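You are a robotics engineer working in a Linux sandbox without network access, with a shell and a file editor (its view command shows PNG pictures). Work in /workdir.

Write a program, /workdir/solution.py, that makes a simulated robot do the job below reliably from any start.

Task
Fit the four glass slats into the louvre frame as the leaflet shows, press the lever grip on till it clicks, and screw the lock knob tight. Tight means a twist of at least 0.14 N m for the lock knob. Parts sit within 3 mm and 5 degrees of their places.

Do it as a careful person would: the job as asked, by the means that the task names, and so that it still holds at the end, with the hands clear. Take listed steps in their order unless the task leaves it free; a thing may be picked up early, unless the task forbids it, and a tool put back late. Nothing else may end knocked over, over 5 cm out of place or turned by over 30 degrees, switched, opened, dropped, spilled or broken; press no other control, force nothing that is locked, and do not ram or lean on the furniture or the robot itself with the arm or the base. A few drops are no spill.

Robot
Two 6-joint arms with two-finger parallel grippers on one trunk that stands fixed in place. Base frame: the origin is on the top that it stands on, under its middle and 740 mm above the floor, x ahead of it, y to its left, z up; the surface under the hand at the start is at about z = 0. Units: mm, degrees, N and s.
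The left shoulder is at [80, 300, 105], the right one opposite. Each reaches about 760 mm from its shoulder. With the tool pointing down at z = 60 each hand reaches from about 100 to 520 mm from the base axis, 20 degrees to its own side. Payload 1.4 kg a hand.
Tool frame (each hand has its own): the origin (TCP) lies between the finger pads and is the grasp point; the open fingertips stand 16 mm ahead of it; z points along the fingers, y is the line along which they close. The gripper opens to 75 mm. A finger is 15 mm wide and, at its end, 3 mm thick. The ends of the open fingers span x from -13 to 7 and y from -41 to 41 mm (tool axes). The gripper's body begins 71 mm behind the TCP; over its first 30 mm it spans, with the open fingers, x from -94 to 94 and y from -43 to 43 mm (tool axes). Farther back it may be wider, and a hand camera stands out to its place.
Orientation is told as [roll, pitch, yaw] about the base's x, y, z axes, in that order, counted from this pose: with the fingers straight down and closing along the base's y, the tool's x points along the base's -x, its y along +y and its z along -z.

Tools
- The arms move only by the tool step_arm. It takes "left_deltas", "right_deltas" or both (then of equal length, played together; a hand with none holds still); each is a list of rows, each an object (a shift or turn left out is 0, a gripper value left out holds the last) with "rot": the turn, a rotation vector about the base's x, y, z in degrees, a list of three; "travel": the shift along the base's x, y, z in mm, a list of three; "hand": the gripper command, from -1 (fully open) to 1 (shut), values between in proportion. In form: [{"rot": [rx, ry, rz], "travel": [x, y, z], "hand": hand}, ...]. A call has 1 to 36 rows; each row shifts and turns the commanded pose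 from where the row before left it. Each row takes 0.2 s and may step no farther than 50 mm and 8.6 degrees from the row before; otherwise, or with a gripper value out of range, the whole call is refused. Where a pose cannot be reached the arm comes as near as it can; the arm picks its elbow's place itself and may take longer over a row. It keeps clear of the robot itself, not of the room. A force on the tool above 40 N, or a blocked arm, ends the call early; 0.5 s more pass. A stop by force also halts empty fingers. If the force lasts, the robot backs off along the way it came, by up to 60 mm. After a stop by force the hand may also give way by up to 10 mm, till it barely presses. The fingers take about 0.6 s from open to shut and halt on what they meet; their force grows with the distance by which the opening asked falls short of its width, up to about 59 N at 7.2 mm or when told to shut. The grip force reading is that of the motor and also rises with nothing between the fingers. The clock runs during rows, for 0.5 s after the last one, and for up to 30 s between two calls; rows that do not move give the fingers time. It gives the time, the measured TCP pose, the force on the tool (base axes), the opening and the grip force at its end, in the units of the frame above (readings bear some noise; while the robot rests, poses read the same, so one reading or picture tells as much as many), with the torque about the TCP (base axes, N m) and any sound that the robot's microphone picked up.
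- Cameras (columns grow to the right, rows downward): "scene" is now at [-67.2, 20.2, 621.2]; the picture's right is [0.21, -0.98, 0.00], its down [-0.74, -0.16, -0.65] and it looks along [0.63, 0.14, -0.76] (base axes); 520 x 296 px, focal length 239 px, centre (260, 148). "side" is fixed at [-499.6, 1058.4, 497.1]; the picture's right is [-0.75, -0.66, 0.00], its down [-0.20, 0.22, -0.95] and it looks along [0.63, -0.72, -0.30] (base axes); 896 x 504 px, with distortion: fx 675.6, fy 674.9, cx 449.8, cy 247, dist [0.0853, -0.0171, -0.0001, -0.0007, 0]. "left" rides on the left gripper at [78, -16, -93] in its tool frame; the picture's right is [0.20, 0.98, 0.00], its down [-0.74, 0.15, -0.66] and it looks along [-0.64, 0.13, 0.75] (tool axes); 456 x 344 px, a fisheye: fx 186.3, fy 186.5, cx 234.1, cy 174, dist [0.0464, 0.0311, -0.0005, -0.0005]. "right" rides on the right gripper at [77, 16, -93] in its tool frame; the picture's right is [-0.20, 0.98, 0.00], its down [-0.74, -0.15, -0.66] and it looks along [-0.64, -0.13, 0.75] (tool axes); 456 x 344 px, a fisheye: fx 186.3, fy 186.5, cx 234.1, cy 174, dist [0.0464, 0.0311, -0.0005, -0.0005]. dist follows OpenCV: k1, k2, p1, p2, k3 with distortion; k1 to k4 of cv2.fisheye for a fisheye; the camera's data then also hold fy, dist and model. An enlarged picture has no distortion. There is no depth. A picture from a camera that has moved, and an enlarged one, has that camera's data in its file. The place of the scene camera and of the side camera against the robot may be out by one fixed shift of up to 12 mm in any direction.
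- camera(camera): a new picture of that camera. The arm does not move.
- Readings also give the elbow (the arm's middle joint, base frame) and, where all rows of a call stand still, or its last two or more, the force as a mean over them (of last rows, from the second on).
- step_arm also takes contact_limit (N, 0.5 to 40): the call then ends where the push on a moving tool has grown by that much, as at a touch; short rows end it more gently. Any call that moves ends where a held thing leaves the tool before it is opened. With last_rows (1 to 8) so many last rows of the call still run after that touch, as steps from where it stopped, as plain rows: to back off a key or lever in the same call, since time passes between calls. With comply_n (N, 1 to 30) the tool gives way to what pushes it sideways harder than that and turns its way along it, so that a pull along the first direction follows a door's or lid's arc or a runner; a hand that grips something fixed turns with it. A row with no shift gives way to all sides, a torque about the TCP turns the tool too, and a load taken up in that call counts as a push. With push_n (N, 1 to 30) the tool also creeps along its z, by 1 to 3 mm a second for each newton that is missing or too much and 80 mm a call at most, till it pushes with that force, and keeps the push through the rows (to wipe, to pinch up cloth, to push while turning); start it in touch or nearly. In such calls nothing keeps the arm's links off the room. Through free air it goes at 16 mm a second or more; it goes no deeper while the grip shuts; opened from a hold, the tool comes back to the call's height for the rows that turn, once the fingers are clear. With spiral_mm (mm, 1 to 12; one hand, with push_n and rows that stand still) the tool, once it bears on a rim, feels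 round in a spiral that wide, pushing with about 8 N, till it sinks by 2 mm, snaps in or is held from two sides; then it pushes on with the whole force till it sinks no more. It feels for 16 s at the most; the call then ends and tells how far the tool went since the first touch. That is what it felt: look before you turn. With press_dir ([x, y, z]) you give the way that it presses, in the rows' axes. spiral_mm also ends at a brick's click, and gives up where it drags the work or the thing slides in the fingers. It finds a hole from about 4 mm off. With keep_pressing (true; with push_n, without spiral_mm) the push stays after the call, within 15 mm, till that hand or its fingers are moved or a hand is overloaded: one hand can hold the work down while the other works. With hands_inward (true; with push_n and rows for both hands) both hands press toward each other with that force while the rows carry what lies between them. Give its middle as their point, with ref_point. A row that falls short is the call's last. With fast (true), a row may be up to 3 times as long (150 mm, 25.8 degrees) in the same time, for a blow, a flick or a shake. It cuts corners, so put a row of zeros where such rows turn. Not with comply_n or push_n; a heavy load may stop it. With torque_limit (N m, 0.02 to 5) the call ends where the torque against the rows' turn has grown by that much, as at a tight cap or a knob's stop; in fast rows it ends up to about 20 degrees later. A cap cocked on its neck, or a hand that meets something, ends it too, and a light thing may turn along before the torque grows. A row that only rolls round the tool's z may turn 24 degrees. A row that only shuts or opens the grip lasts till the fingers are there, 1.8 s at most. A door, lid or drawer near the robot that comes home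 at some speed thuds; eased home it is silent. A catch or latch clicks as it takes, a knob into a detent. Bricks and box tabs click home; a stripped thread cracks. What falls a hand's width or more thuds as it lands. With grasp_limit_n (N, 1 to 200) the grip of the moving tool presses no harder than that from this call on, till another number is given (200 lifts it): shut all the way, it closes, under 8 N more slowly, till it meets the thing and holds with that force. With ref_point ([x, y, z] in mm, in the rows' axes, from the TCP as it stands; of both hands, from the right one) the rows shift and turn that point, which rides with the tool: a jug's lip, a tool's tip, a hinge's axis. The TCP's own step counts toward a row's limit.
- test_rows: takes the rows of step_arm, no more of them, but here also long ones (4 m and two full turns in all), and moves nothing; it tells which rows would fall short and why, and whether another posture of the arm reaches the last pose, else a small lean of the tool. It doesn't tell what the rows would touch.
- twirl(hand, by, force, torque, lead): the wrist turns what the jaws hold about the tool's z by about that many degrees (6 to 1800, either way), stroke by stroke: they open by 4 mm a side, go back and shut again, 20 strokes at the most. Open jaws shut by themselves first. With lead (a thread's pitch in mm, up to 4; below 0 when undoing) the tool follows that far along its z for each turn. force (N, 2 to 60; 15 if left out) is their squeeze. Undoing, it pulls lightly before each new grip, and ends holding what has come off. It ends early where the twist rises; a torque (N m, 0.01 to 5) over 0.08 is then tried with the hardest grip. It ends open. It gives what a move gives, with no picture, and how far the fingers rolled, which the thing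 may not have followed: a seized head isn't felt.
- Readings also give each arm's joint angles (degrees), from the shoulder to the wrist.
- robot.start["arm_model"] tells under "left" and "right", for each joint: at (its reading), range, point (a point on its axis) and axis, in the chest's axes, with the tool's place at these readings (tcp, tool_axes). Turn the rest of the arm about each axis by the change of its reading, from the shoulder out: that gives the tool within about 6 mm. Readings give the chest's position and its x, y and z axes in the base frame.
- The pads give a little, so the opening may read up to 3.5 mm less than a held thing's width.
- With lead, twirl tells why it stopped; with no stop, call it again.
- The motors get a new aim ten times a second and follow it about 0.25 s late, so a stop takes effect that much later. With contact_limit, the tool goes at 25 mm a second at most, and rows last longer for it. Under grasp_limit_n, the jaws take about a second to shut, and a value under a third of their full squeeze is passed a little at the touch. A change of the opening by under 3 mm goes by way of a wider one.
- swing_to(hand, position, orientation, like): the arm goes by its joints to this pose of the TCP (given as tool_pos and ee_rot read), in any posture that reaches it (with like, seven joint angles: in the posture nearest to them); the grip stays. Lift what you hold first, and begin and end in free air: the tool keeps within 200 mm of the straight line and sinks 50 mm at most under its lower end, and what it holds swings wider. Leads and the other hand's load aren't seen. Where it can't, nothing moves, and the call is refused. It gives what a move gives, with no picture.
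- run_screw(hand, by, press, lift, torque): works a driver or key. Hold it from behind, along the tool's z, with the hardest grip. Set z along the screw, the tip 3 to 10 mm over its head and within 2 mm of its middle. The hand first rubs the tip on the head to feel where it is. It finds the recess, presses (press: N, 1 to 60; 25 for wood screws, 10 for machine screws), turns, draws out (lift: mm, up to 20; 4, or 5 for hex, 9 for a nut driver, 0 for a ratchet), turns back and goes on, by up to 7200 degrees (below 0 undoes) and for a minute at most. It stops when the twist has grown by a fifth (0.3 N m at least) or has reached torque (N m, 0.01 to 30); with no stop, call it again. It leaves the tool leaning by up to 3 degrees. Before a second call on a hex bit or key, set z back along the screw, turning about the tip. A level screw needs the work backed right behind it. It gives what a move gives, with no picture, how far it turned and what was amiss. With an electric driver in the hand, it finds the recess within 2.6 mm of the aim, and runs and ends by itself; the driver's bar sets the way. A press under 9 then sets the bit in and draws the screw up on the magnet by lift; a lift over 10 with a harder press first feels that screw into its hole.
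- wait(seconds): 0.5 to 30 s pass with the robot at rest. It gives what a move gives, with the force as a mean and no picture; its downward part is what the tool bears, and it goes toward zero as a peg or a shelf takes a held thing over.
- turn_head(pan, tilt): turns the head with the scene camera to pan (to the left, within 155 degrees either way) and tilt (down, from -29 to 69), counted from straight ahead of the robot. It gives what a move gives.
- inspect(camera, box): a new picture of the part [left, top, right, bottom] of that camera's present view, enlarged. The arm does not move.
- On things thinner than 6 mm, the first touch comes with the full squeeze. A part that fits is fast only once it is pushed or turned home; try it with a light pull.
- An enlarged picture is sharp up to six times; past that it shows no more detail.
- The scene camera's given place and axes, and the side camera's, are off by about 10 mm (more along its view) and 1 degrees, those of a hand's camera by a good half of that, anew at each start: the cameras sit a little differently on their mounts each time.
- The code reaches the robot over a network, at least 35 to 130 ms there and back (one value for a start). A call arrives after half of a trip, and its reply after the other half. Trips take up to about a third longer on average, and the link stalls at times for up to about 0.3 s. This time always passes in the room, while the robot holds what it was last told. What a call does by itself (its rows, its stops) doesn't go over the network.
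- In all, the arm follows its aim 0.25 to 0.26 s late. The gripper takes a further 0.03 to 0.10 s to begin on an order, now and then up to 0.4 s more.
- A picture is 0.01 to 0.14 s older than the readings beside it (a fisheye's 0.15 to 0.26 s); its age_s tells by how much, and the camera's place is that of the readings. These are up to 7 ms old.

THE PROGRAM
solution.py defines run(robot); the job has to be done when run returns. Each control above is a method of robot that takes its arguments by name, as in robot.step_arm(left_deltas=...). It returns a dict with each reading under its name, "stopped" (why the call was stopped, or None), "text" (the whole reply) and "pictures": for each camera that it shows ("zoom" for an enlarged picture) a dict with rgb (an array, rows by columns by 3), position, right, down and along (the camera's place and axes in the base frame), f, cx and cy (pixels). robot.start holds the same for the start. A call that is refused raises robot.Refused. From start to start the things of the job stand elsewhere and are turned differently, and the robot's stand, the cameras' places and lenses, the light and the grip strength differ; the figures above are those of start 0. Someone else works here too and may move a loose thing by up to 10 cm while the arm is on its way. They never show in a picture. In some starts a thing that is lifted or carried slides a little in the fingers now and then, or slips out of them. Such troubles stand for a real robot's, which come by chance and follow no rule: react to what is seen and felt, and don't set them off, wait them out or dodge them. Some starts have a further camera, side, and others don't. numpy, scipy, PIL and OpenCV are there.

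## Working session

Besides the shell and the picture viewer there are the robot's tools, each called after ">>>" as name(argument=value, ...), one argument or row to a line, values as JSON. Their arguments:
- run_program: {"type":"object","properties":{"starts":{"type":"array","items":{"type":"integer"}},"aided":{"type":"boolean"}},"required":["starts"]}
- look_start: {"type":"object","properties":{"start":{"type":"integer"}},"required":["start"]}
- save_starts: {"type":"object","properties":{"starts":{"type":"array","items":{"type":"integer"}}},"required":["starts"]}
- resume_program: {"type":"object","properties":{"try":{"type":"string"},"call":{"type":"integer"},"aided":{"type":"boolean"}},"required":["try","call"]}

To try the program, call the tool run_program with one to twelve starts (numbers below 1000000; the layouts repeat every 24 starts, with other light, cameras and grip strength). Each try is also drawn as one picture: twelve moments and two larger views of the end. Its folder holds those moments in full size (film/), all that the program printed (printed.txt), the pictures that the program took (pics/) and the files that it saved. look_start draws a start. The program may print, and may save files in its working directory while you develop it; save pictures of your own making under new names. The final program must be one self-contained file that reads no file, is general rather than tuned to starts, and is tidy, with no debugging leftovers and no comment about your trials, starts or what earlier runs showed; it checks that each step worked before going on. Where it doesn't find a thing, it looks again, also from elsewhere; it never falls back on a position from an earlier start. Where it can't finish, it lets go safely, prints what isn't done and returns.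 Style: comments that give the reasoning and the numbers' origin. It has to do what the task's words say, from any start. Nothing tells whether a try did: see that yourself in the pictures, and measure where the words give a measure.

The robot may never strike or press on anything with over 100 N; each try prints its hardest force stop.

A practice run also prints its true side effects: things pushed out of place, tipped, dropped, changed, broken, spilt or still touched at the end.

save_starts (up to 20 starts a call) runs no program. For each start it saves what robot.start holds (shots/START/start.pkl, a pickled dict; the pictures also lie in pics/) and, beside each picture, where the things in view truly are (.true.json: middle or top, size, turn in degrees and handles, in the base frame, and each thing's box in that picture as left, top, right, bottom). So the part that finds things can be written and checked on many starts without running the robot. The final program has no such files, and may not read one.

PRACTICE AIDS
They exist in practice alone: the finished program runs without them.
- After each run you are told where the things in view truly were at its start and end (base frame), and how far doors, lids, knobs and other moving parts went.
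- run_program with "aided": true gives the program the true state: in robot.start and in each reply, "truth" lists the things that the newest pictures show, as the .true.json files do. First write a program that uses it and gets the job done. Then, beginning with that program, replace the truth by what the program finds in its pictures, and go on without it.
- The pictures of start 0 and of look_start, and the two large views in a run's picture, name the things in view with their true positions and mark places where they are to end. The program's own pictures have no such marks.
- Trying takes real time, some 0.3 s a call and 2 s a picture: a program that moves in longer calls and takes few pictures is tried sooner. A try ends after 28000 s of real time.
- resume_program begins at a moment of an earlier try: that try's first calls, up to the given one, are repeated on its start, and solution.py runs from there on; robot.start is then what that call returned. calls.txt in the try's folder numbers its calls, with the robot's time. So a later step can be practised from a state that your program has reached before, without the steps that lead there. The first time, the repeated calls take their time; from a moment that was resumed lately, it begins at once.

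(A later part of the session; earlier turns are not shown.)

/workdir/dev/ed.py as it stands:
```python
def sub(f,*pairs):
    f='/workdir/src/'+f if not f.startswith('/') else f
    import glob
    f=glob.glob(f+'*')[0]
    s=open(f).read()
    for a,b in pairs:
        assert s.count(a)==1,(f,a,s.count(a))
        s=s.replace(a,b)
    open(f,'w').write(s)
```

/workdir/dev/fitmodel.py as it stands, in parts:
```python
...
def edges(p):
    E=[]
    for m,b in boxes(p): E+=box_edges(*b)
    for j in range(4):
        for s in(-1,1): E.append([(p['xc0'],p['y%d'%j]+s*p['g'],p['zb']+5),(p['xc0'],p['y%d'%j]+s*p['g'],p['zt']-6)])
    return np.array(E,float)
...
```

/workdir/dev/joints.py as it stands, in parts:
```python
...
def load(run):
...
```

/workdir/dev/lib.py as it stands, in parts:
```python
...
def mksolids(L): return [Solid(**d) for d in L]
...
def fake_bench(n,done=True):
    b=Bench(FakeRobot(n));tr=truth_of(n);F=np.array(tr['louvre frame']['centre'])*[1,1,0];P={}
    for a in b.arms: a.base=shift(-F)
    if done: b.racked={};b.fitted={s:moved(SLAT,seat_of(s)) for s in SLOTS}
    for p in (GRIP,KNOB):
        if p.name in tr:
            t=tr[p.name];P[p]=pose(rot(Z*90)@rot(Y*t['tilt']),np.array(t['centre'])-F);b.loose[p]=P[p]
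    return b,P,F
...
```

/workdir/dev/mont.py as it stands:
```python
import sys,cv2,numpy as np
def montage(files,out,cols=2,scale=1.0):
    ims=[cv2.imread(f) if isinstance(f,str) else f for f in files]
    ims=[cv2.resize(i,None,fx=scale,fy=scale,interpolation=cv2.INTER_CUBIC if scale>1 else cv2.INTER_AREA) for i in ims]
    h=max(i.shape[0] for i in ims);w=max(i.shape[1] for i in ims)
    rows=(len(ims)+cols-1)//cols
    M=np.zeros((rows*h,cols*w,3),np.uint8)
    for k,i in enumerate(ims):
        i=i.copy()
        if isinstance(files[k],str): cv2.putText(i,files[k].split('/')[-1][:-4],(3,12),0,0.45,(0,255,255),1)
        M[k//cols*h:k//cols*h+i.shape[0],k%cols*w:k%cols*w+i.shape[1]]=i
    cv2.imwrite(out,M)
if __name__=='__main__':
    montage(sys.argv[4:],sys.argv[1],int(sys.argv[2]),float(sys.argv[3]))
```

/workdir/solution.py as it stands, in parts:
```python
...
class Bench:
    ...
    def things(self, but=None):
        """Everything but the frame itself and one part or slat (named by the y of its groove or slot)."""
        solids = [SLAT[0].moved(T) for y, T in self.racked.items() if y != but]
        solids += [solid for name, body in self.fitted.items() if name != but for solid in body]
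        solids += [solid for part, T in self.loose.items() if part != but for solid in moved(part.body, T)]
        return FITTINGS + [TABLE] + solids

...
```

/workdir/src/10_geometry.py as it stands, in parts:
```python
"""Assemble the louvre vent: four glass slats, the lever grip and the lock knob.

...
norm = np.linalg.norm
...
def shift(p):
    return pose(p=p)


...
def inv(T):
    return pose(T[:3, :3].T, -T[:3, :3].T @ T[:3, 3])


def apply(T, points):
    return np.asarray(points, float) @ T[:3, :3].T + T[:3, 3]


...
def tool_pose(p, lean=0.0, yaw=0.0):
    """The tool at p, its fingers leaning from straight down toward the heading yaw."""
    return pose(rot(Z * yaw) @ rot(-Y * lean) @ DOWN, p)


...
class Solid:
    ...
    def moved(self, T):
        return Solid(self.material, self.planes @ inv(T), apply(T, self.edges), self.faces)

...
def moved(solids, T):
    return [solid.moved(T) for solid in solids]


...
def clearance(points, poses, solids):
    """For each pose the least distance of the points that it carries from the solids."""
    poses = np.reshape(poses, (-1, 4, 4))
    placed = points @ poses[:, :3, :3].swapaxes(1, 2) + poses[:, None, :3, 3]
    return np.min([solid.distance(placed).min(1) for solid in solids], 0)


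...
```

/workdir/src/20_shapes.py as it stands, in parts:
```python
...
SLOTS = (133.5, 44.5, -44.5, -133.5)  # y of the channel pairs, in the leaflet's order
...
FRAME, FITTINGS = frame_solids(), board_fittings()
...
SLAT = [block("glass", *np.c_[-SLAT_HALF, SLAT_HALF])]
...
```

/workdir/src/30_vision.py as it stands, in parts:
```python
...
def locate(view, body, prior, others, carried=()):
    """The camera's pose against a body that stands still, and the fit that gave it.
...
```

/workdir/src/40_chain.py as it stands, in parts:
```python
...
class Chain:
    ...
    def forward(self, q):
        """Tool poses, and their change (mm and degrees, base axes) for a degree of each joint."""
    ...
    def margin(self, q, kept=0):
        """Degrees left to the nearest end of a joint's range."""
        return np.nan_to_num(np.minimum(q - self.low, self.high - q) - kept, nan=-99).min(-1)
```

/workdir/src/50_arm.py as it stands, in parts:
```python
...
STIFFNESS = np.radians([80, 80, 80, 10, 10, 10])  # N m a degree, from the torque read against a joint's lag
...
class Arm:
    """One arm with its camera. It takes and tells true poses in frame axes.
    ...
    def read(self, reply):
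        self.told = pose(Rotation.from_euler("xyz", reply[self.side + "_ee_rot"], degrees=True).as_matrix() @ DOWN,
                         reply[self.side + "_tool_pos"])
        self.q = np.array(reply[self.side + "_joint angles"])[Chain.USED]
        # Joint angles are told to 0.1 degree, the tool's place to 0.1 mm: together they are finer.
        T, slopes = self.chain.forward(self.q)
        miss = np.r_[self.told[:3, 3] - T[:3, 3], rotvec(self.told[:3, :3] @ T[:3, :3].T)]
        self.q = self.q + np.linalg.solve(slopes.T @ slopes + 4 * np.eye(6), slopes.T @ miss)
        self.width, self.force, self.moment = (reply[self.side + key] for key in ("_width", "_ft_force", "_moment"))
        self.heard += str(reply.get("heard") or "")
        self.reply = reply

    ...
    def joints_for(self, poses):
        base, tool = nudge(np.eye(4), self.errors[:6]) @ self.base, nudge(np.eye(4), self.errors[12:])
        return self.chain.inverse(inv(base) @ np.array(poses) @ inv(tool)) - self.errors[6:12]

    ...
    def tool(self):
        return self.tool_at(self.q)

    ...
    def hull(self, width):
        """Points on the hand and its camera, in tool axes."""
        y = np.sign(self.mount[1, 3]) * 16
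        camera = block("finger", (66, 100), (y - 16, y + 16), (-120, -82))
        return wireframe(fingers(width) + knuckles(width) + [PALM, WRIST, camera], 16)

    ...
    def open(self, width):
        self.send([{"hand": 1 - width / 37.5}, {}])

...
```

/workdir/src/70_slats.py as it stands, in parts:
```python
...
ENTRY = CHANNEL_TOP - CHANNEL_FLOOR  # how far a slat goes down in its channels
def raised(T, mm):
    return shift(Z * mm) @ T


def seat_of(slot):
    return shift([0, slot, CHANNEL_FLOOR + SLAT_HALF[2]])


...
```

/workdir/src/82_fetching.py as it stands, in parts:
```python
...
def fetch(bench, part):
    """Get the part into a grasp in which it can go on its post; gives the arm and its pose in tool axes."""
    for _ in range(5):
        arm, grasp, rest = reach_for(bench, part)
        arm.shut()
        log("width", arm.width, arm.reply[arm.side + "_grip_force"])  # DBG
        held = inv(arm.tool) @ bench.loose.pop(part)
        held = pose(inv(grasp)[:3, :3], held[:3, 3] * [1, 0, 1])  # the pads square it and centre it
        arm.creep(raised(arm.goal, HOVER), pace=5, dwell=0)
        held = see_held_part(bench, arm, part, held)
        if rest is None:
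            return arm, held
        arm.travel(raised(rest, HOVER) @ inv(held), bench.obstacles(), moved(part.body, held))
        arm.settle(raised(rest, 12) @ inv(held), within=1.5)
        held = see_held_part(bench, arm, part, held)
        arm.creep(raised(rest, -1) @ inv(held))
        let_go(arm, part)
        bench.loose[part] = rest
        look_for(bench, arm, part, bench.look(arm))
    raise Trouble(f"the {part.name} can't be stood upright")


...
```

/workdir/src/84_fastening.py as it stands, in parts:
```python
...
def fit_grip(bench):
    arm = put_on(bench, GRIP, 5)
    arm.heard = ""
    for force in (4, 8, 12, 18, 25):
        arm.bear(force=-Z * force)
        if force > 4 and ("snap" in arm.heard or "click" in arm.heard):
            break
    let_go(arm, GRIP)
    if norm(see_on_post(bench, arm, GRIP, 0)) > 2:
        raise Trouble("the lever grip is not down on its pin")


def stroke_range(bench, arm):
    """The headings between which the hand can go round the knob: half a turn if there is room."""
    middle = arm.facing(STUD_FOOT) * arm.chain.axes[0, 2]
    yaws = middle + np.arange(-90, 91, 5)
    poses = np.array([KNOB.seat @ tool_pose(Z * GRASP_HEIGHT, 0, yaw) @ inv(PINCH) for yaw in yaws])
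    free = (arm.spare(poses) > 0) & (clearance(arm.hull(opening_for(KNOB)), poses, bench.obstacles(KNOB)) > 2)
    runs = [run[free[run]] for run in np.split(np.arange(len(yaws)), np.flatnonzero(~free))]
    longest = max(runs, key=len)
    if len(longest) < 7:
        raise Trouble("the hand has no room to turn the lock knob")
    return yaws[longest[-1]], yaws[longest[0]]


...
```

```bash
cd /workdir && cat > /tmp/t6.py <<'E'
exec(open('/workdir/dev/lib.py').read())
b,P,F=fake_bench(0,False)
print(b.arms[0].chain.low,b.arms[0].chain.high)
for F in [(x,y) for x in (315,365) for y in (90,140,190,240,290)]:
  for a in b.arms:
    a.base=shift([-F[0],-F[1],0]);row=[]
    for x,lean,depth in ((0,20,18),(-15,40,18),(-30,50,18),(-50,50,18)):
        g=tool_pose([x,0,50-depth],lean);s=''
        for pl in [(seat_of(y),raised(seat_of(y),ENTRY+16)) for y in SLOTS]+[(T,raised(T,46)) for T in b.racked.values()]:
            q=a.joints_for(np.array(pl)@g);m=a.chain.margin(q,[6,6,5,5,12,6]).min()
            s+='%4.0f'%q[:,2].min() if m>0 else '   -'
        row.append(s+' c%.0f'%clearance(a.hull(28),g,SLAT)[0])
    print(F,a.side[0],' |'.join(row))
E
python3 /tmp/t6.py
```

```text
[-148.    -88.     13.76  -88.      2.   -118.  ] [173. 118. 175.  88. 178. 118.]
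(315, 90) l   93  84  67   -   -   -   -   - c11 | 113 104  89  64   -   -   -   - c12 | 123 114  99  76  43   -   -   - c12 | 123 114  99  76  44   -   -   - c12
(315, 90) r    -   -   -  66 104 108 111 112 c11 |   -   -  64  88 123 128 130 132 c12 |   -   -  75  98 132 137 140 141 c12 |   -   -  76  99 133 138 141 142 c12
(315, 140) l   95  90  78   -   -   -   -   - c11 | 115 110  98  80  58   -   -   - c12 | 125 119 108  90  70  48   -   - c12 | 126 120 108  90  70  49   -   - c12
(315, 140) r    -   -   -   -  98 104 108 111 c11 |   -   -   -  76 116 122 127 130 c12 |   -   -  56  87 125 132 136 140 c12 |   -   -  57  87 126 132 137 140 c12
(315, 190) l   95  94  85  69  53   -   -   - c11 | 115 114 106  91  78  61  35   - c12 | 125 123 115 101  87  72  52   - c12 | 126 124 116 101  88  73  53   - c12
(315, 190) r    -   -   -   -  89  97 103 107 c11 |   -   -   -  59 108 115 122 126 c12 |   -   -   -  72 116 124 131 136 c12 |   -   -   -  72 117 125 131 136 c12
(315, 240) l   93  95  91  80  72  57   -   - c11 | 113 115 111 100  92  80  64  41 c12 | 123 125 120 110 101  89  75  56 c12 | 123 126 121 110 101  90  76  57 c12
(315, 240) r    -   -   -   -  77  87  95 102 c11 |   -   -   -   -  97 106 114 121 c12 |   -   -   -  50 106 115 123 130 c12 |   -   -   -  51 106 116 124 130 c12
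(315, 290) l   89  95  94  87  85  74  59   - c11 | 109 115 114 107 104  94  82  67 c12 | 119 125 124 116 112 103  91  78 c12 | 119 125 125 117 113 103  92  78 c12
(315, 290) r    -   -   -   -  62  75  86  94 c11 |   -   -   -   -  84  95 105 113 c12 |   -   -   -   -  93 104 114 122 c12 |   -   -   -   -  93 105 114 122 c12
(365, 90) l   83  73   -   -   -   -   -   - c11 | 108  99  83  57   -   -   -   - c12 | 119 111  96  73  37   -   -   - c12 | 121 112  97  74  40   -   -   - c12
(365, 90) r    -   -   -   -  95  99 102 103 c11 |   -   -  56  83 118 122 125 126 c12 |   -   -  72  95 129 133 136 137 c12 |   -   -  74  97 131 135 138 139 c12
(365, 140) l   85  80  66   -   -   -   -   - c11 | 110 105  93  74  50   -   -   - c12 | 122 116 105  87  66  43   -   - c12 | 123 118 106  88  68  45   -   - c12
(365, 140) r    -   -   -   -  88  94  98 101 c11 |   -   -   -  70 111 117 121 124 c12 |   -   -  52  84 122 128 133 136 c12 |   -   -  54  85 124 130 134 138 c12
(365, 190) l   85  84  75   -   -   -   -   - c11 | 110 108 100  86  72  54   -   - c12 | 122 120 112  98  84  69  48   - c12 | 123 122 114  99  86  71  50   - c12
(365, 190) r    -   -   -   -  79  87  93  98 c11 |   -   -   -  51 102 110 116 121 c12 |   -   -   -  68 113 121 127 132 c12 |   -   -   -  70 115 123 129 134 c12
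(365, 240) l   83  86  81  69  59   -   -   - c11 | 108 110 106  95  87  74  57  24 c12 | 120 122 117 107  98  86  72  52 c12 | 121 123 119 108  99  88  73  54 c12
(365, 240) r    -   -   -   -  66  77  86  92 c11 |   -   -   -   -  92 101 109 115 c12 |   -   -   -  45 103 112 120 126 c12 |   -   -   -  48 104 114 121 128 c12
(365, 290) l   79  85  84  77  74  62  43   - c11 | 104 109 109 102  98  88  76  60 c12 | 116 121 121 114 109 100  88  74 c12 | 117 123 122 115 111 101  90  76 c12
(365, 290) r    -   -   -   -  47  64  75  84 c11 |   -   -   -   -  78  90 100 108 c12 |   -   -   -   -  90 101 111 119 c12 |   -   -   -   -  91 103 112 120 c12
```

```bash
cd /workdir && cat > dev/slips.py <<'E'
"""slips.py RUN...: how far held things slid against the told tool pose (aided runs)"""
import pickle,glob,sys,numpy as np
from scipy.spatial.transform import Rotation as Ro
np.set_printoptions(precision=0,suppress=True,linewidth=200)
for d in sorted(sum((glob.glob(f'/workdir/runs/{a}*/rec.pkl') for a in sys.argv[1:]),[])):
    rec=pickle.load(open(d,'rb'));out=[];n=0
    for s in('left','right'):
        last=None
        for i,(name,k,r) in enumerate(rec):
            if s+'_width' not in r or s+'_deltas' not in k: continue
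            if r.get('stopped'): out.append(f'{i}:STOP {r["stopped"][:22]}')
            p=np.array(r[s+'_tool_pos']);T=[t for t in r.get('truth') or [] if t['name'] in('glass slat','lever grip','lock knob')]
            if r[s+'_grip_force']>25 and T:
                t=min(T,key=lambda t:np.linalg.norm(t['centre']-p));o=Ro.from_euler('xyz',r[s+'_ee_rot'],degrees=True).inv().apply(t['centre']-p)
                n+=last is None
                if last is None: t0=r['time']
                elif np.linalg.norm(o-last)>4: out.append(f'{i}:{t["name"][-4:]}{o-last} +{r["time"]-t0:.0f}s w{r[s+"_width"]}')
                last=o
            else: last=None
    print(d.split('/')[-2],n,'; '.join(out).replace('.]',']').replace('. ',' ').replace('  ',' '))
E
python3 dev/slips.py 013 014 015 019 | cut -c1-330; python3 dev/replay.py 019_start55 36 41 q
```

```text
013_start2 0 
013_start4 0 
014_start2 1 30:slat[ 2 -5 3] +12s w4.7
014_start4 4 28:slat[ 3 15 -1] +13s w4.8; 57:slat[ 6 11 1] +12s w4.8; 88:slat[5 7 2] +10s w4.8; 116:slat[5 3 2] +10s w4.8
015_start2 0 
019_start48 1 33:slat[ -1 -13  3] +12s w4.8
019_start49 10 29:slat[-2 4 1] +12s w4.7; 57:slat[-2 3 2] +12s w4.7; 212:knob[-1 -1 4] +10s w26.5; 238:knob[-7 -2 4] +7s w26.0; 262:knob[ 1 -3 4] +12s w26.3; 287:knob[-3 2 2] +62s w26.0; 343:STOP stopped in row 34 (lef; 130:slat[-4 8 1] +12s w4.7
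019_start52 2 27:slat[ 3 14 1] +13s w4.8; 56:slat[ 5 11 1] +12s w4.8
019_start53 2 29:slat[ -9 -14  7] +12s w4.8; 68:slat[-12  0 -11] +3s w4.0
019_start54 7 26:slat[ 2 43 5] +3s w4.6; 29:slat[-22 -36  9] +12s w4.6; 57:slat[ 4 42 5] +3s w4.6; 60:slat[-22 -18 10] +12s w4.6; 177:grip[ 4 40 -12] +12s w18.8; 178:grip[-4 14 8] +17s w18.8; 211:knob[ -1 35 -10] +12s w26.7; 212:knob[-10 13  9] +18s w26.7; 225:knob[-17 -55 -5] +46s w26.7; 279:STOP stopped in row 34 (lef; 102:sla
019_start55 3 
019_start58 6 152:grip[4 3 2] +12s w18.9; 180:knob[ -1  5 -37] +3s w0.0
019_start59 4 29:slat[ -7 -11  4] +12s w4.6; 71:slat[14 -6 -7] +13s w4.6; 104:slat[ 12 -15 -6] +12s w4.6; 129:slat[ 10 -19 -4] +11s w4.6
019_start61 5 29:slat[-0 -9 3] +13s w4.7; 59:slat[-1 -7 6] +12s w4.7; 176:grip[-5 4 2] +12s w18.7; 101:slat[ 2 -2 -4] +12s w4.7; 134:slat[ 3 -5 -2] +10s w4.7
019_start62 7 33:slat[ -4 -10  4] +12s w4.7; 183:grip[-7 9 2] +12s w18.9; 224:knob[-9 -0 -3] +12s w26.9; 298:STOP stopped in row 13 (lef; 75:slat[ 5 -3 -5] +13s w4.6; 115:slat[ 5 -6 -4] +11s w4.7; 143:slat[ 3 -7 -7] +11s w4.7
019_start67 1 29:slat[ 0 -6 4] +12s w4.7
```

View /tmp/a.png

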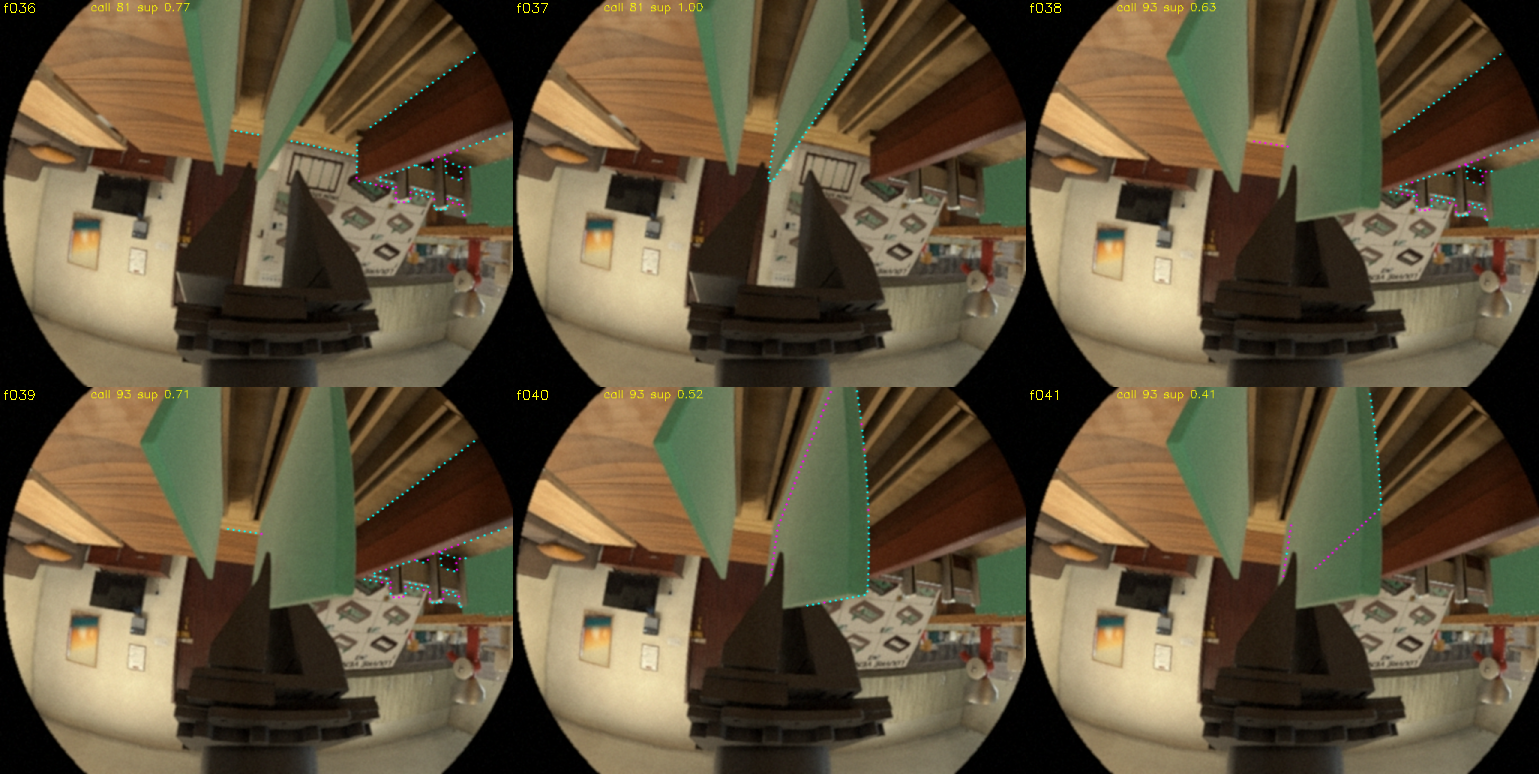

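```bash
cd /workdir && nproc && cat > dev/extract.py <<'E'
"""extract.py RUN_start: replays and stores every look with its context and true reference points"""
import sys,os,pickle,cv2,glob,numpy as np
os.environ['OPENBLAS_NUM_THREADS']='1'
d=glob.glob('/workdir/runs/'+sys.argv[1])[0]
src=d+'/solution.py';G={};exec(compile(open(src).read(),src,'exec'),G)
rec=pickle.load(open(d+'/rec.pkl','rb'))
def dec(r): return {**r,'pictures':{c:{**p,'rgb':cv2.imdecode(p['rgb'],1)} for c,p in r['pictures'].items()}}
S=G['_S'];S.update(echo=True);G['print']=lambda *a:None
class R:
    class Refused(Exception): pass
    start=dec(rec[0][2]);i=0
    def __getattr__(s,name):
        def call(**k):
            R.i+=1
            if R.i>=len(rec) or rec[R.i][0]!=name: raise SystemExit
            return dec(rec[R.i][2])
        return call
out=[];sol=lambda L:[s.__dict__ for s in L];B=[]
i0=G['Bench'].__init__
def init(s,r): i0(s,r);B.append(s)
G['Bench'].__init__=init
l0=G['Arm'].look
def look(a,others,*x):
    v=l0(a,others,*x);b=B[0];nm=lambda k:getattr(k,'name',k)
    out.append(dict(i=R.i,side=a.side,q=a.q,mount=a.mount,base=a.base,width=a.width,others=sol(others),pic=rec[R.i][2]['pictures'][a.side],tool=a.tool,racked=dict(b.racked),fitted={nm(k):sol(v) for k,v in b.fitted.items()},
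       loose={nm(k):v for k,v in b.loose.items()},extra=sol(others[len(b.things()):]),truth=rec[R.i][2].get('truth')))
    return v
G['Arm'].look=look
for fn in ('see_held_slat','see_held_part'):
    def wrap(f,fn):
        def g(b,a,*x):
            n=len(out)
            try: h=f(b,a,*x)
            finally:
                if len(out)>n: out[-1]['held0']=x[-1];out[-1]['what']='glass slat' if 'slat' in fn else x[0].name
            out[-1]['held']=h
            return h
        return g
    G[fn]=wrap(G[fn],fn)
try: G['run'](R())
except SystemExit: pass
F=[t['centre'] for r in rec for t in r[2].get('truth') or [] if t['name']=='louvre frame']
os.makedirs('/workdir/dev/looks',exist_ok=True)
pickle.dump(dict(start=R.start,looks=out,F=np.array(F[0])*[1,1,0] if F else None),open('/workdir/dev/looks/%s.pkl'%os.path.basename(d),'wb'));print(d,len(out))
E
ls runs | grep ^019 | xargs -P 8 -n1 python3 dev/extract.py
```

```text
2
/workdir/runs/019_start48 9
/workdir/runs/019_start52 12
/workdir/runs/019_start53 13
/workdir/runs/019_start55 15
/workdir/runs/019_start59 26
/workdir/runs/019_start67 9
/workdir/runs/019_start58 32
/workdir/runs/019_start54 45
/workdir/runs/019_start61 40
/workdir/runs/019_start62 46
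/workdir/runs/019_start49 57
```

```bash
cd /workdir && python3 - <<'E'
import sys;sys.path.insert(0,'dev')
from ed import sub
sub('50',('''    def look(self, others):
        """Take a picture and learn from the frame in it where the tool is. None if it isn't recognised."""''','''    def look(self, landmarks, others):
        """Take a picture and learn from the landmarks in it where the tool is. None if they aren't recognised."""'''),
('locate(view, FRAME, prior * wider','locate(view, landmarks, prior * wider'))
E
cat > dev/evlook.py <<'E'
exec(open('/workdir/dev/lib.py').read())
L=[]
def log(*a): L.append(a)
mode=sys.argv[1];E=[]
for f in sorted(glob.glob('/workdir/dev/looks/*.pkl')):
    D=pickle.load(open(f,'rb'))
    class R: start=D['start']
    arms={s:Arm(R,s) for s in('left','right')};s=''
    for o in D['looks']:
        a=arms[o['side']];a.q,a.mount,a.base,a.width=o['q'],o['mount'],o['base'],o['width']
        R.camera=lambda camera:{'pictures':{camera:{**o['pic'],'rgb':cv2.imdecode(o['pic']['rgb'],1)}}}
        fit=[x for k,v in o['fitted'].items() if not isinstance(k,str) for x in mksolids(v)];rack=[SLAT[0].moved(T) for T in o['racked'].values()]
        marks=FRAME+(fit if mode in 'AB' else [])+(rack if mode=='B' else [])
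        others=[x for x in mksolids(o['others']) if not any(x.edges.shape==m.edges.shape and np.allclose(x.edges,m.edges) for m in marks)]
        v=a.look(marks,others)
        if v is None: s+=' FAIL'
        if 'held' in o:
            p=(a.tool@o['held'])[:3,3];T=[np.array(t['centre'])-D['F'] for t in o['truth'] if t['name']==o['what']]
            if T:
                e=p-min(T,key=lambda t:norm(t-p));kind=0 if p[1]<-200 else 1 if 'slat' in o['what'] else 2;E.append(np.r_[kind,e,L[-1][3]])
                if abs(e).max()>2.2: s+=' %d:%d(%.0f %.0f %.0f)'%(o['i'],kind,*e)
    print(f[-6:-4],s)
E=np.array(E)
for k in range(3): m=E[:,0]==k;print(mode,k,m.sum(),E[m,1:].mean(0),E[m,1:].std(0))
E
python3 dev/evlook.py 0 > /tmp/o0 & python3 dev/evlook.py A > /tmp/oA; python3 dev/evlook.py B > /tmp/oB; wait; cat /tmp/o0 /tmp/oA /tmp/oB
```

```text
48 
49  28:0(2 -3 1) 236:2(0 1 3) FAIL FAIL
52  63:1(1 -0 -2)
53  70:0(6 -1 -0)
54  28:0(3 -4 2) 32:1(6 -0 -0) 36:1(5 -0 -0) 65:1(3 -2 0) 135:0(4 1 1)
55  60:0(2 -3 1)
58  90:1(0 1 -2) 93:1(0 -0 -2) 114:0(1 -2 -0)
59  28:0(2 -3 3) 70:0(2 1 -1) 103:0(4 -0 -0) 128:0(-0 -2 6) 132:1(-1 1 4) 136:1(-0 1 4)
61  58:0(2 -3 4) 100:0(2 0 0) 133:0(3 -1 -0)
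62  32:0(3 -3 1) 114:0(3 0 1) 142:0(3 0 1)
67 
0 0 32 [ 1.83 -1.16  0.78  0.78] [1.37 1.25 1.39 0.06]
0 1 72 [ 0.83 -0.17 -0.24  0.87] [1.1  0.64 1.   0.05]
0 2 31 [-0.11  0.32  0.34  0.93] [0.53 0.37 0.77 0.05]
48 
49  28:0(2 -3 1) 236:2(0 1 3)
52  63:1(1 -1 -2)
53  70:0(6 -1 -0)
54  28:0(3 -4 2) 32:1(6 -0 -0) 36:1(5 -0 -0) 65:1(3 -2 -0) 135:0(3 0 1)
55  60:0(2 -3 0)
58  93:1(0 -0 -2) 114:0(0 -3 -1)
59  28:0(2 -3 3) 70:0(3 0 -1) 103:0(5 -0 -0) 128:0(0 -2 6) 132:1(0 1 4) 136:1(0 1 3)
61  58:0(2 -3 4) 100:0(2 0 0) 133:0(3 -1 -0)
62  32:0(3 -3 1) 114:0(3 0 1) 142:0(3 0 1)
67 
A 0 32 [ 1.77 -1.21  0.7   0.79] [1.39 1.23 1.4  0.06]
A 1 72 [ 0.94 -0.15 -0.08  0.88] [1.04 0.62 0.94 0.03]
A 2 31 [-0.13  0.33  0.5   0.93] [0.53 0.43 0.74 0.05]
48 
49  28:0(2 -2 1) 236:2(0 1 3)
52  63:1(1 -1 -2)
53  70:0(9 0 -2)
54  28:0(5 -2 1) 32:1(6 0 -0) 36:1(5 0 -1) 65:1(3 -1 -0) 135:0(3 0 1)
55  60:0(3 -2 0)
58  86:0(2 -1 -2) 90:1(0 1 -2) 93:1(0 0 -2) 114:0(-0 -2 -0)
59  28:0(2 -2 3) 70:0(2 0 1) 103:0(3 0 1) 128:0(2 0 3) 132:1(1 1 3) 136:1(0 1 3)
61  58:0(2 -2 4) 133:0(3 -1 -0)
62  32:0(2 -2 1) 74:0(4 0 1) 142:0(2 0 2)
67  28:0(2 -2 2)
B 0 32 [ 2.21 -0.76  0.67  0.82] [1.59 0.92 1.36 0.05]
B 1 72 [ 0.96 -0.05 -0.14  0.89] [1.01 0.62 0.88 0.03]
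B 2 31 [-0.14  0.32  0.47  0.93] [0.53 0.45 0.75 0.05]
```

```bash
cd /workdir && dev/lg 019_start54 'mount\|slat\|off\|creep\|plan' 1000 150 | head -34; python3 - <<'E'
import pickle
rec=pickle.load(open(f'/workdir/runs/019_start54/rec.pkl','rb'))
for i in range(24,44): print(i,[x['centre'] for x in rec[i][2].get('truth') or [] if 'slat' in x['name'] and x['centre'][2]>65],end=' ')
print([t for t in rec[0][2]['truth'] if 'slat' in t['name']][0])
E
grep -h mount runs/019_*/log.txt | cut -d' ' -f5- | tr -s ' ' | cut -d']' -f1 | tr '\n' ';'; python3 dev/replay.py 019_start54 12 19 q
```

```text
6 19s f2 plan left (0, 30, 18, 0) 6.09
10 24s f5 mount left [-3.89 -0.29 12.4 0.72 -0.78 -0.58] [0.99 0.89]
17 43s f11 plan left (0, 30, 18, 0) 10.71
20 54s f11 creep [0. -250. 140.] [-0.12 0.17 -2.93] [0.04 0.26 0.22 -0.07 0.11 0.01] [0.7 -2.6 2.5]
21 54s f14 slat [0.84 -0.9 -0. 0.63 -0.02 0.06] 0.99 85 1.00 [2.66 0.28 0.47 0.35 0.19 0.1]
22 58s f14 creep [0.84 -250. 140.] [-0.99 -0.61 -3.58] [0.14 0.36 0.17 -0.08 -0.01 0.04] [0.2 -0.3 -0.8]
23 63s f14 creep [0.84 -250. 94.] [-0.85 0.26 -5.45] [0.11 0.64 0.09 0.05 0.09 0.15] [-0.2 -1.6 -0.7]
24 66s f14 creep [0.84 -250. 94.] [-0.3 0.47 -0.05] [0.01 -0.16 0.26 -0.12 -0.01 -0.06] [-1.2 2.1 -1.5]
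26 70s f14 creep [0.84 -250. 134.] [-0.92 0.73 -2.25] [-0.01 0. 0.44 -0.07 -0.2 0.03] [0.2 -1.6 -1.6]
28 72s f16 slat [-0.07 0.13 0.87 0.2 -0.1 -0.09] 0.84 124 1.00 [0.37 0.3 0.54 0.29 0.2 0.16]
30 83s f16 creep [0.58 134.09 198.57] [-5.53 -0.42 -3.67] [0.35 -0.07 0.47 1.03 0.11 0.21] [0.7 -0.3 -2.8]
31 86s f16 creep [0.58 134.09 198.57] [-2.19 0.39 -1.86] [-0.03 -0.16 0.38 0.24 -0.04 -0.11] [-0.2 0.5 -1.1]
32 86s f18 slat [-0.2 0.07 -0.18 0.05 0.05 -0.08] 0.82 122 1.00 [0.41 0.3 0.55 0.3 0.22 0.18]
32 86s f18 off [-3.73 0.77 -0.24] [-3.74 -0.45 -1.52]
33 89s f18 creep [0.75 134.05 192.74] [-1.14 0.78 -0.71] [-0.24 -0.02 0.08 0.24 -0.17 -0.19] [-0.1 -1. -2.2]
34 92s f18 creep [0.75 134.05 192.74] [-0.58 0.62 -0.65] [-0.15 -0.16 0.24 -0.06 -0.07 -0.18] [0.2 -0.6 -2.1]
35 95s f18 creep [0.75 134.05 192.74] [0.2 0.06 -0.96] [0.07 0.02 0.2 -0.17 0.13 0.02] [-0.3 -0.1 -3.2]
36 95s f20 slat [-0.33 0.06 -0.14 -0.02 0.03 -0.01] 0.84 124 1.00 [0.36 0.3 0.55 0.3 0.22 0.18]
36 95s f20 off [-0.33 0.55 -0.75] [-0.33 0.06 -1.]
37 98s f20 creep [1.06 133.97 176.88] [1.56 -0.05 0.66] [0.09 0.04 -0.06 -0.33 0.2 0.07] [0.7 -1.2 -1.6]
38 102s f20 creep [1.06 133.97 158.88] [1.03 -0.21 0.62] [0.16 -0.13 0.05 -0.33 0.21 0.05] [0.1 -0.5 -0.5]
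39 105s f20 creep [1.06 133.97 138.88] [0.87 -0.17 1.19] [0.15 0. -0.2 -0.05 0.2 0.05] [0.1 -0.5 -1.7]
40 108s f20 creep [1.06 133.97 118.88] [0.32 -0.2 1.36] [0.16 -0.03 -0.25 0.15 0.18 0.05] [1. 0.2 -2.1]
41 111s f20 creep [1.06 133.97 101.38] [0.72 -0.31 2.34] [0.2 -0.15 -0.35 0.17 0.21 0.02] [0.6 -0.3 -0.8]
44 118s f20 creep [1.78 133.66 156.34] [1.54 -1.04 2.05] [0.27 -0.68 0.26 -0.78 0.1 0.03] [-0.2 -0.2 0.2]
45 118s f22 slat [0. 0.04 -0.75 0.14 -0.33 0.07] 0.98 90 1.00 [1.95 0.34 1.67 0.23 1. 0.26]
45 118s f22 plan left (-15, 40, 18, 0) 2.49
49 132s f22 creep [-15. -293. 140.] [-0.27 0.5 -5.11] [0.01 0.37 0.43 -0.09 -0.02 -0.11] [0.4 -0.3 -0.5]
50 132s f25 slat [0.79 -1.17 0.09 0.8 -0.07 0.05] 1.00 83 1.00 [0.52 0.28 0.45 0.36 0.18 0.11]
51 135s f25 creep [-14.21 -293. 140.] [-0.97 0.41 -9.12] [0.08 1.06 0.01 0.33 -0.04 -0.03] [0.8 -3.4 -0.1]
52 138s f25 creep [-14.21 -293. 140.] [0.71 -1.15 11.89] [-0.05 -1.03 -0.67 -0.15 -0.04 -0.04] [-0.2 -0.8 -1.1]
53 141s f25 creep [-14.21 -293. 140.] [1.14 -0.61 8.22] [-0.1 -0.59 -0.68 0.01 0.02 -0.11] [-0.9 3. -1.8]
54 144s f25 creep [-14.21 -293. 140.] [0.17 0.28 -6.96] [-0.01 1.19 -0.68 0.63 0.05 0.06] [0.8 -4.9 2.]
55 149s f25 creep [-14.21 -293. 94.] [0.08 0.64 0.49] [-0.02 -0.23 0.29 -0.08 0.04 0.16] [0.1 -0.5 0.1]
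24 [] 25 [] 26 [[313.0, -107.0, 99.0]] 27 [[311.0, -104.0, 133.0]] 28 [[311.0, -104.0, 133.0]] 29 [[302.0, 273.0, 179.0]] 30 [[302.0, 274.0, 166.0]] 31 [[306.0, 274.0, 167.0]] 32 [[306.0, 274.0, 167.0]] 33 [[308.0, 274.0, 162.0]] 34 [[309.0, 274.0, 162.0]] 35 [[310.0, 274.0, 161.0]] 36 [[310.0, 274.0, 161.0]] 37 [[313.0, 274.0, 146.0]] 38 [[313.0, 274.0, 129.0]] 39 [[313.0, 274.0, 109.0]] 40 [[313.0, 274.0, 89.0]] 41 [[314.0, 274.0, 73.0]] 42 [[313.0, 274.0, 73.0]] 43 [[313.0, 274.0, 72.0]] {'name': 'glass slat', 'centre': [315.0, -110.0, 62.0], 'size': [5.0, 190.0, 100.0], 'yaw': -90.0, 'tilt': 0, 'foot_top_z': [12.0, 112.0]}
left [ 2.26 1.13 3.35 0.27 -0.47 -0.19;left [-3.25 -3.35 -3.03 0.45 -0.05 0.26;right [-1.23 0.47 17.14 -0.03 0.52 0.12;left [-3.05 1.44 -5.68 -0.07 -0.21 -0.33;left [-0.64 -1.44 -8.78 0.19 -0.35 -0.14;right [-2. 6.94 3.21 -0.59 -0. -0.15;left [-3.89 -0.29 12.4 0.72 -0.78 -0.58;right [ -0.5 0.03 -13.57 -0.08 0.76 -0.11;left [-5.23 1.92 -0.48 -0.01 -0.4 0.53;left [ 6.03 -0.84 -2.98 -0.18 -0.05 0.02;left [-2.23 3.52 2.92 -0.24 -0.24 0.5 ;right [ 1.34 -2.09 4.33 -0.28 0.03 -0.21;left [ 5.03 0.96 -4.92 0.06 -0.68 -0.48;right [-0.31 -5.43 -0.78 0.32 0.08 -0.09;left [-1.13 1.75 4.96 0.2 0.06 -0.5 ;right [-2.92 2.31 -2.94 -0.13 0.03 0.32;left [ 0.88 -0.95 14.42 0.1 -0.04 -0.31;
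```

View /tmp/a.png

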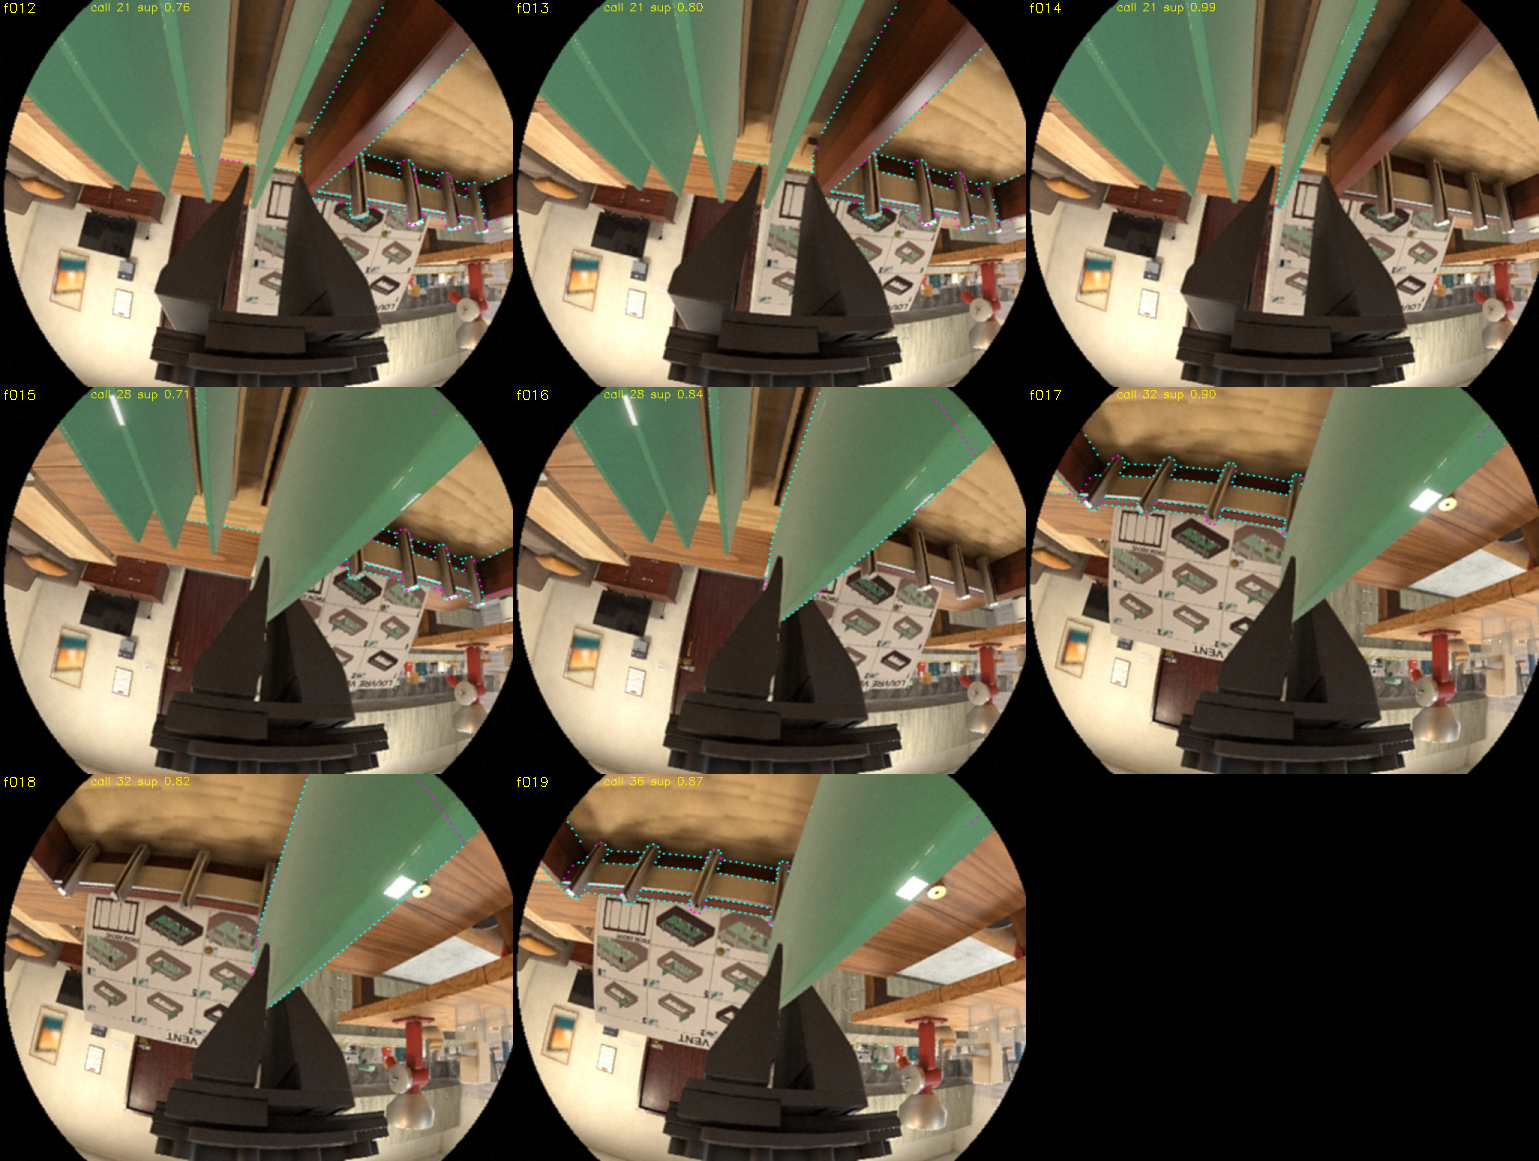

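```bash
cd /workdir && cat > /tmp/t5.py <<'E'
import sys;sys.path.insert(0,'/workdir/dev')
from joints import *
import glob,os
ch=fake_bench(0)[0].arms[0].chain
def feats(q):
    T,J=ch.forward(q)
    def w(p): return np.r_[np.degrees(-Z)/1000,np.cross(T[:3,:3]@p/1000,-Z)]@J/STIFFNESS
    return np.c_[w(np.array([-44,0,-150.])),w(np.array([-44,0,-50.]))-w(np.array([-44,0,-150.])),w(np.array([56,0,-150.]))-w(np.array([-44,0,-150.])),np.eye(6)[1],np.eye(6)[2]],w(np.zeros(3))
AX=[];AY=[]
for d in sorted(glob.glob('/workdir/runs/019_*')):
    if not os.path.exists(d+'/rec.pkl'): continue
    O=load(os.path.basename(d))
    for s in('left','right'):
        X_=[];Y_=[]
        for o in O:
            if o['n']==12 and o['name']=='step_arm' and o['s']==s and norm(o['F'])<4.5 and o['q'][2]>50:
                f,w=feats(o['q']);X_.append(np.c_[f,w*(3<o['w']<6)]);Y_.append(o['q']-o['qc'])
        if len(X_)<6: continue
        X_=np.vstack(X_);Y_=np.hstack(Y_);c=np.linalg.solve(X_.T@X_+.05*np.eye(6),X_.T@Y_);AX.append(X_);AY.append(Y_)
        print(d[-2:],s,len(Y_)//6,c,(Y_-X_@c).reshape(-1,6).std(0))
X_=np.vstack(AX);Y_=np.hstack(AY)
for cols in ([0,1,2,3,4,5],[0,1,2,5],[0,1,5]):
    c=np.linalg.lstsq(X_[:,cols],Y_,rcond=None)[0];r=(Y_-X_[:,cols]@c).reshape(-1,6);print(c,r.mean(0),r.std(0),Y_.reshape(-1,6).std(0))
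E
python3 /tmp/t5.py
```

```text
48 left 12 [-0.84 -0.8  -0.71  0.46  0.2   2.51] [0.19 0.23 0.66 0.39 0.21 0.19]
49 left 47 [0.57 0.31 0.34 0.17 0.16 2.07] [0.1  0.39 0.42 0.3  0.17 0.13]
52 left 12 [ 0.21 -0.06 -0.49 -0.03  0.27  1.48] [0.06 0.25 0.41 0.33 0.1  0.09]
53 left 6 [ 1.63  0.05 -0.16 -0.13  0.04  1.63] [0.12 0.11 0.31 0.3  0.15 0.05]
54 left 22 [ 1.37  0.09  0.55 -0.05 -0.    1.71] [0.21 0.22 0.29 0.32 0.15 0.19]
54 right 21 [-0.66  1.09  0.54  0.33  0.49  2.16] [0.08 0.24 0.33 0.27 0.36 0.12]
55 left 15 [ 0.92  0.38  0.1   0.03 -0.07  2.11] [0.08 0.19 0.34 0.2  0.13 0.12]
58 left 33 [-0.02 -0.3   0.1   0.1   0.43  2.31] [0.1  0.26 0.34 0.28 0.14 0.1 ]
59 left 6 [ 0.63  0.23 -0.38  0.02  0.06  2.19] [0.13 0.08 0.35 0.25 0.22 0.1 ]
59 right 9 [-1.54  0.94 -0.02  0.44  1.45  0.88] [0.19 0.4  0.43 0.27 0.12 0.12]
61 left 27 [ 0.54  0.39  0.01 -0.01 -0.08  2.55] [0.12 0.34 0.47 0.35 0.15 0.1 ]
61 right 19 [-1.37  1.77  0.76  0.49  0.61  2.21] [0.08 0.37 0.45 0.45 0.24 0.09]
62 left 26 [ 0.15  0.33  0.02  0.15 -0.01  2.63] [0.13 0.24 0.25 0.21 0.15 0.12]
62 right 18 [-1.09  0.85 -0.35  0.41  0.29  2.13] [0.06 0.32 0.4  0.39 0.11 0.12]
[-0.13  0.55  0.19  0.17  0.25  2.3 ] [ 0.06 -0.    0.   -0.04  0.06  0.06] [0.15 0.32 0.43 0.38 0.23 0.15] [0.15 0.37 0.52 0.86 0.48 0.15]
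[ 0.74 -0.01  0.2   2.3 ] [ 0.06 -0.01  0.09 -0.1   0.02  0.06] [0.15 0.31 0.43 0.38 0.26 0.15] [0.15 0.37 0.52 0.86 0.48 0.15]
[ 0.71 -0.28  2.34] [ 0.06 -0.01  0.09 -0.12  0.03  0.06] [0.15 0.31 0.43 0.38 0.26 0.15] [0.15 0.37 0.52 0.86 0.48 0.15]
```

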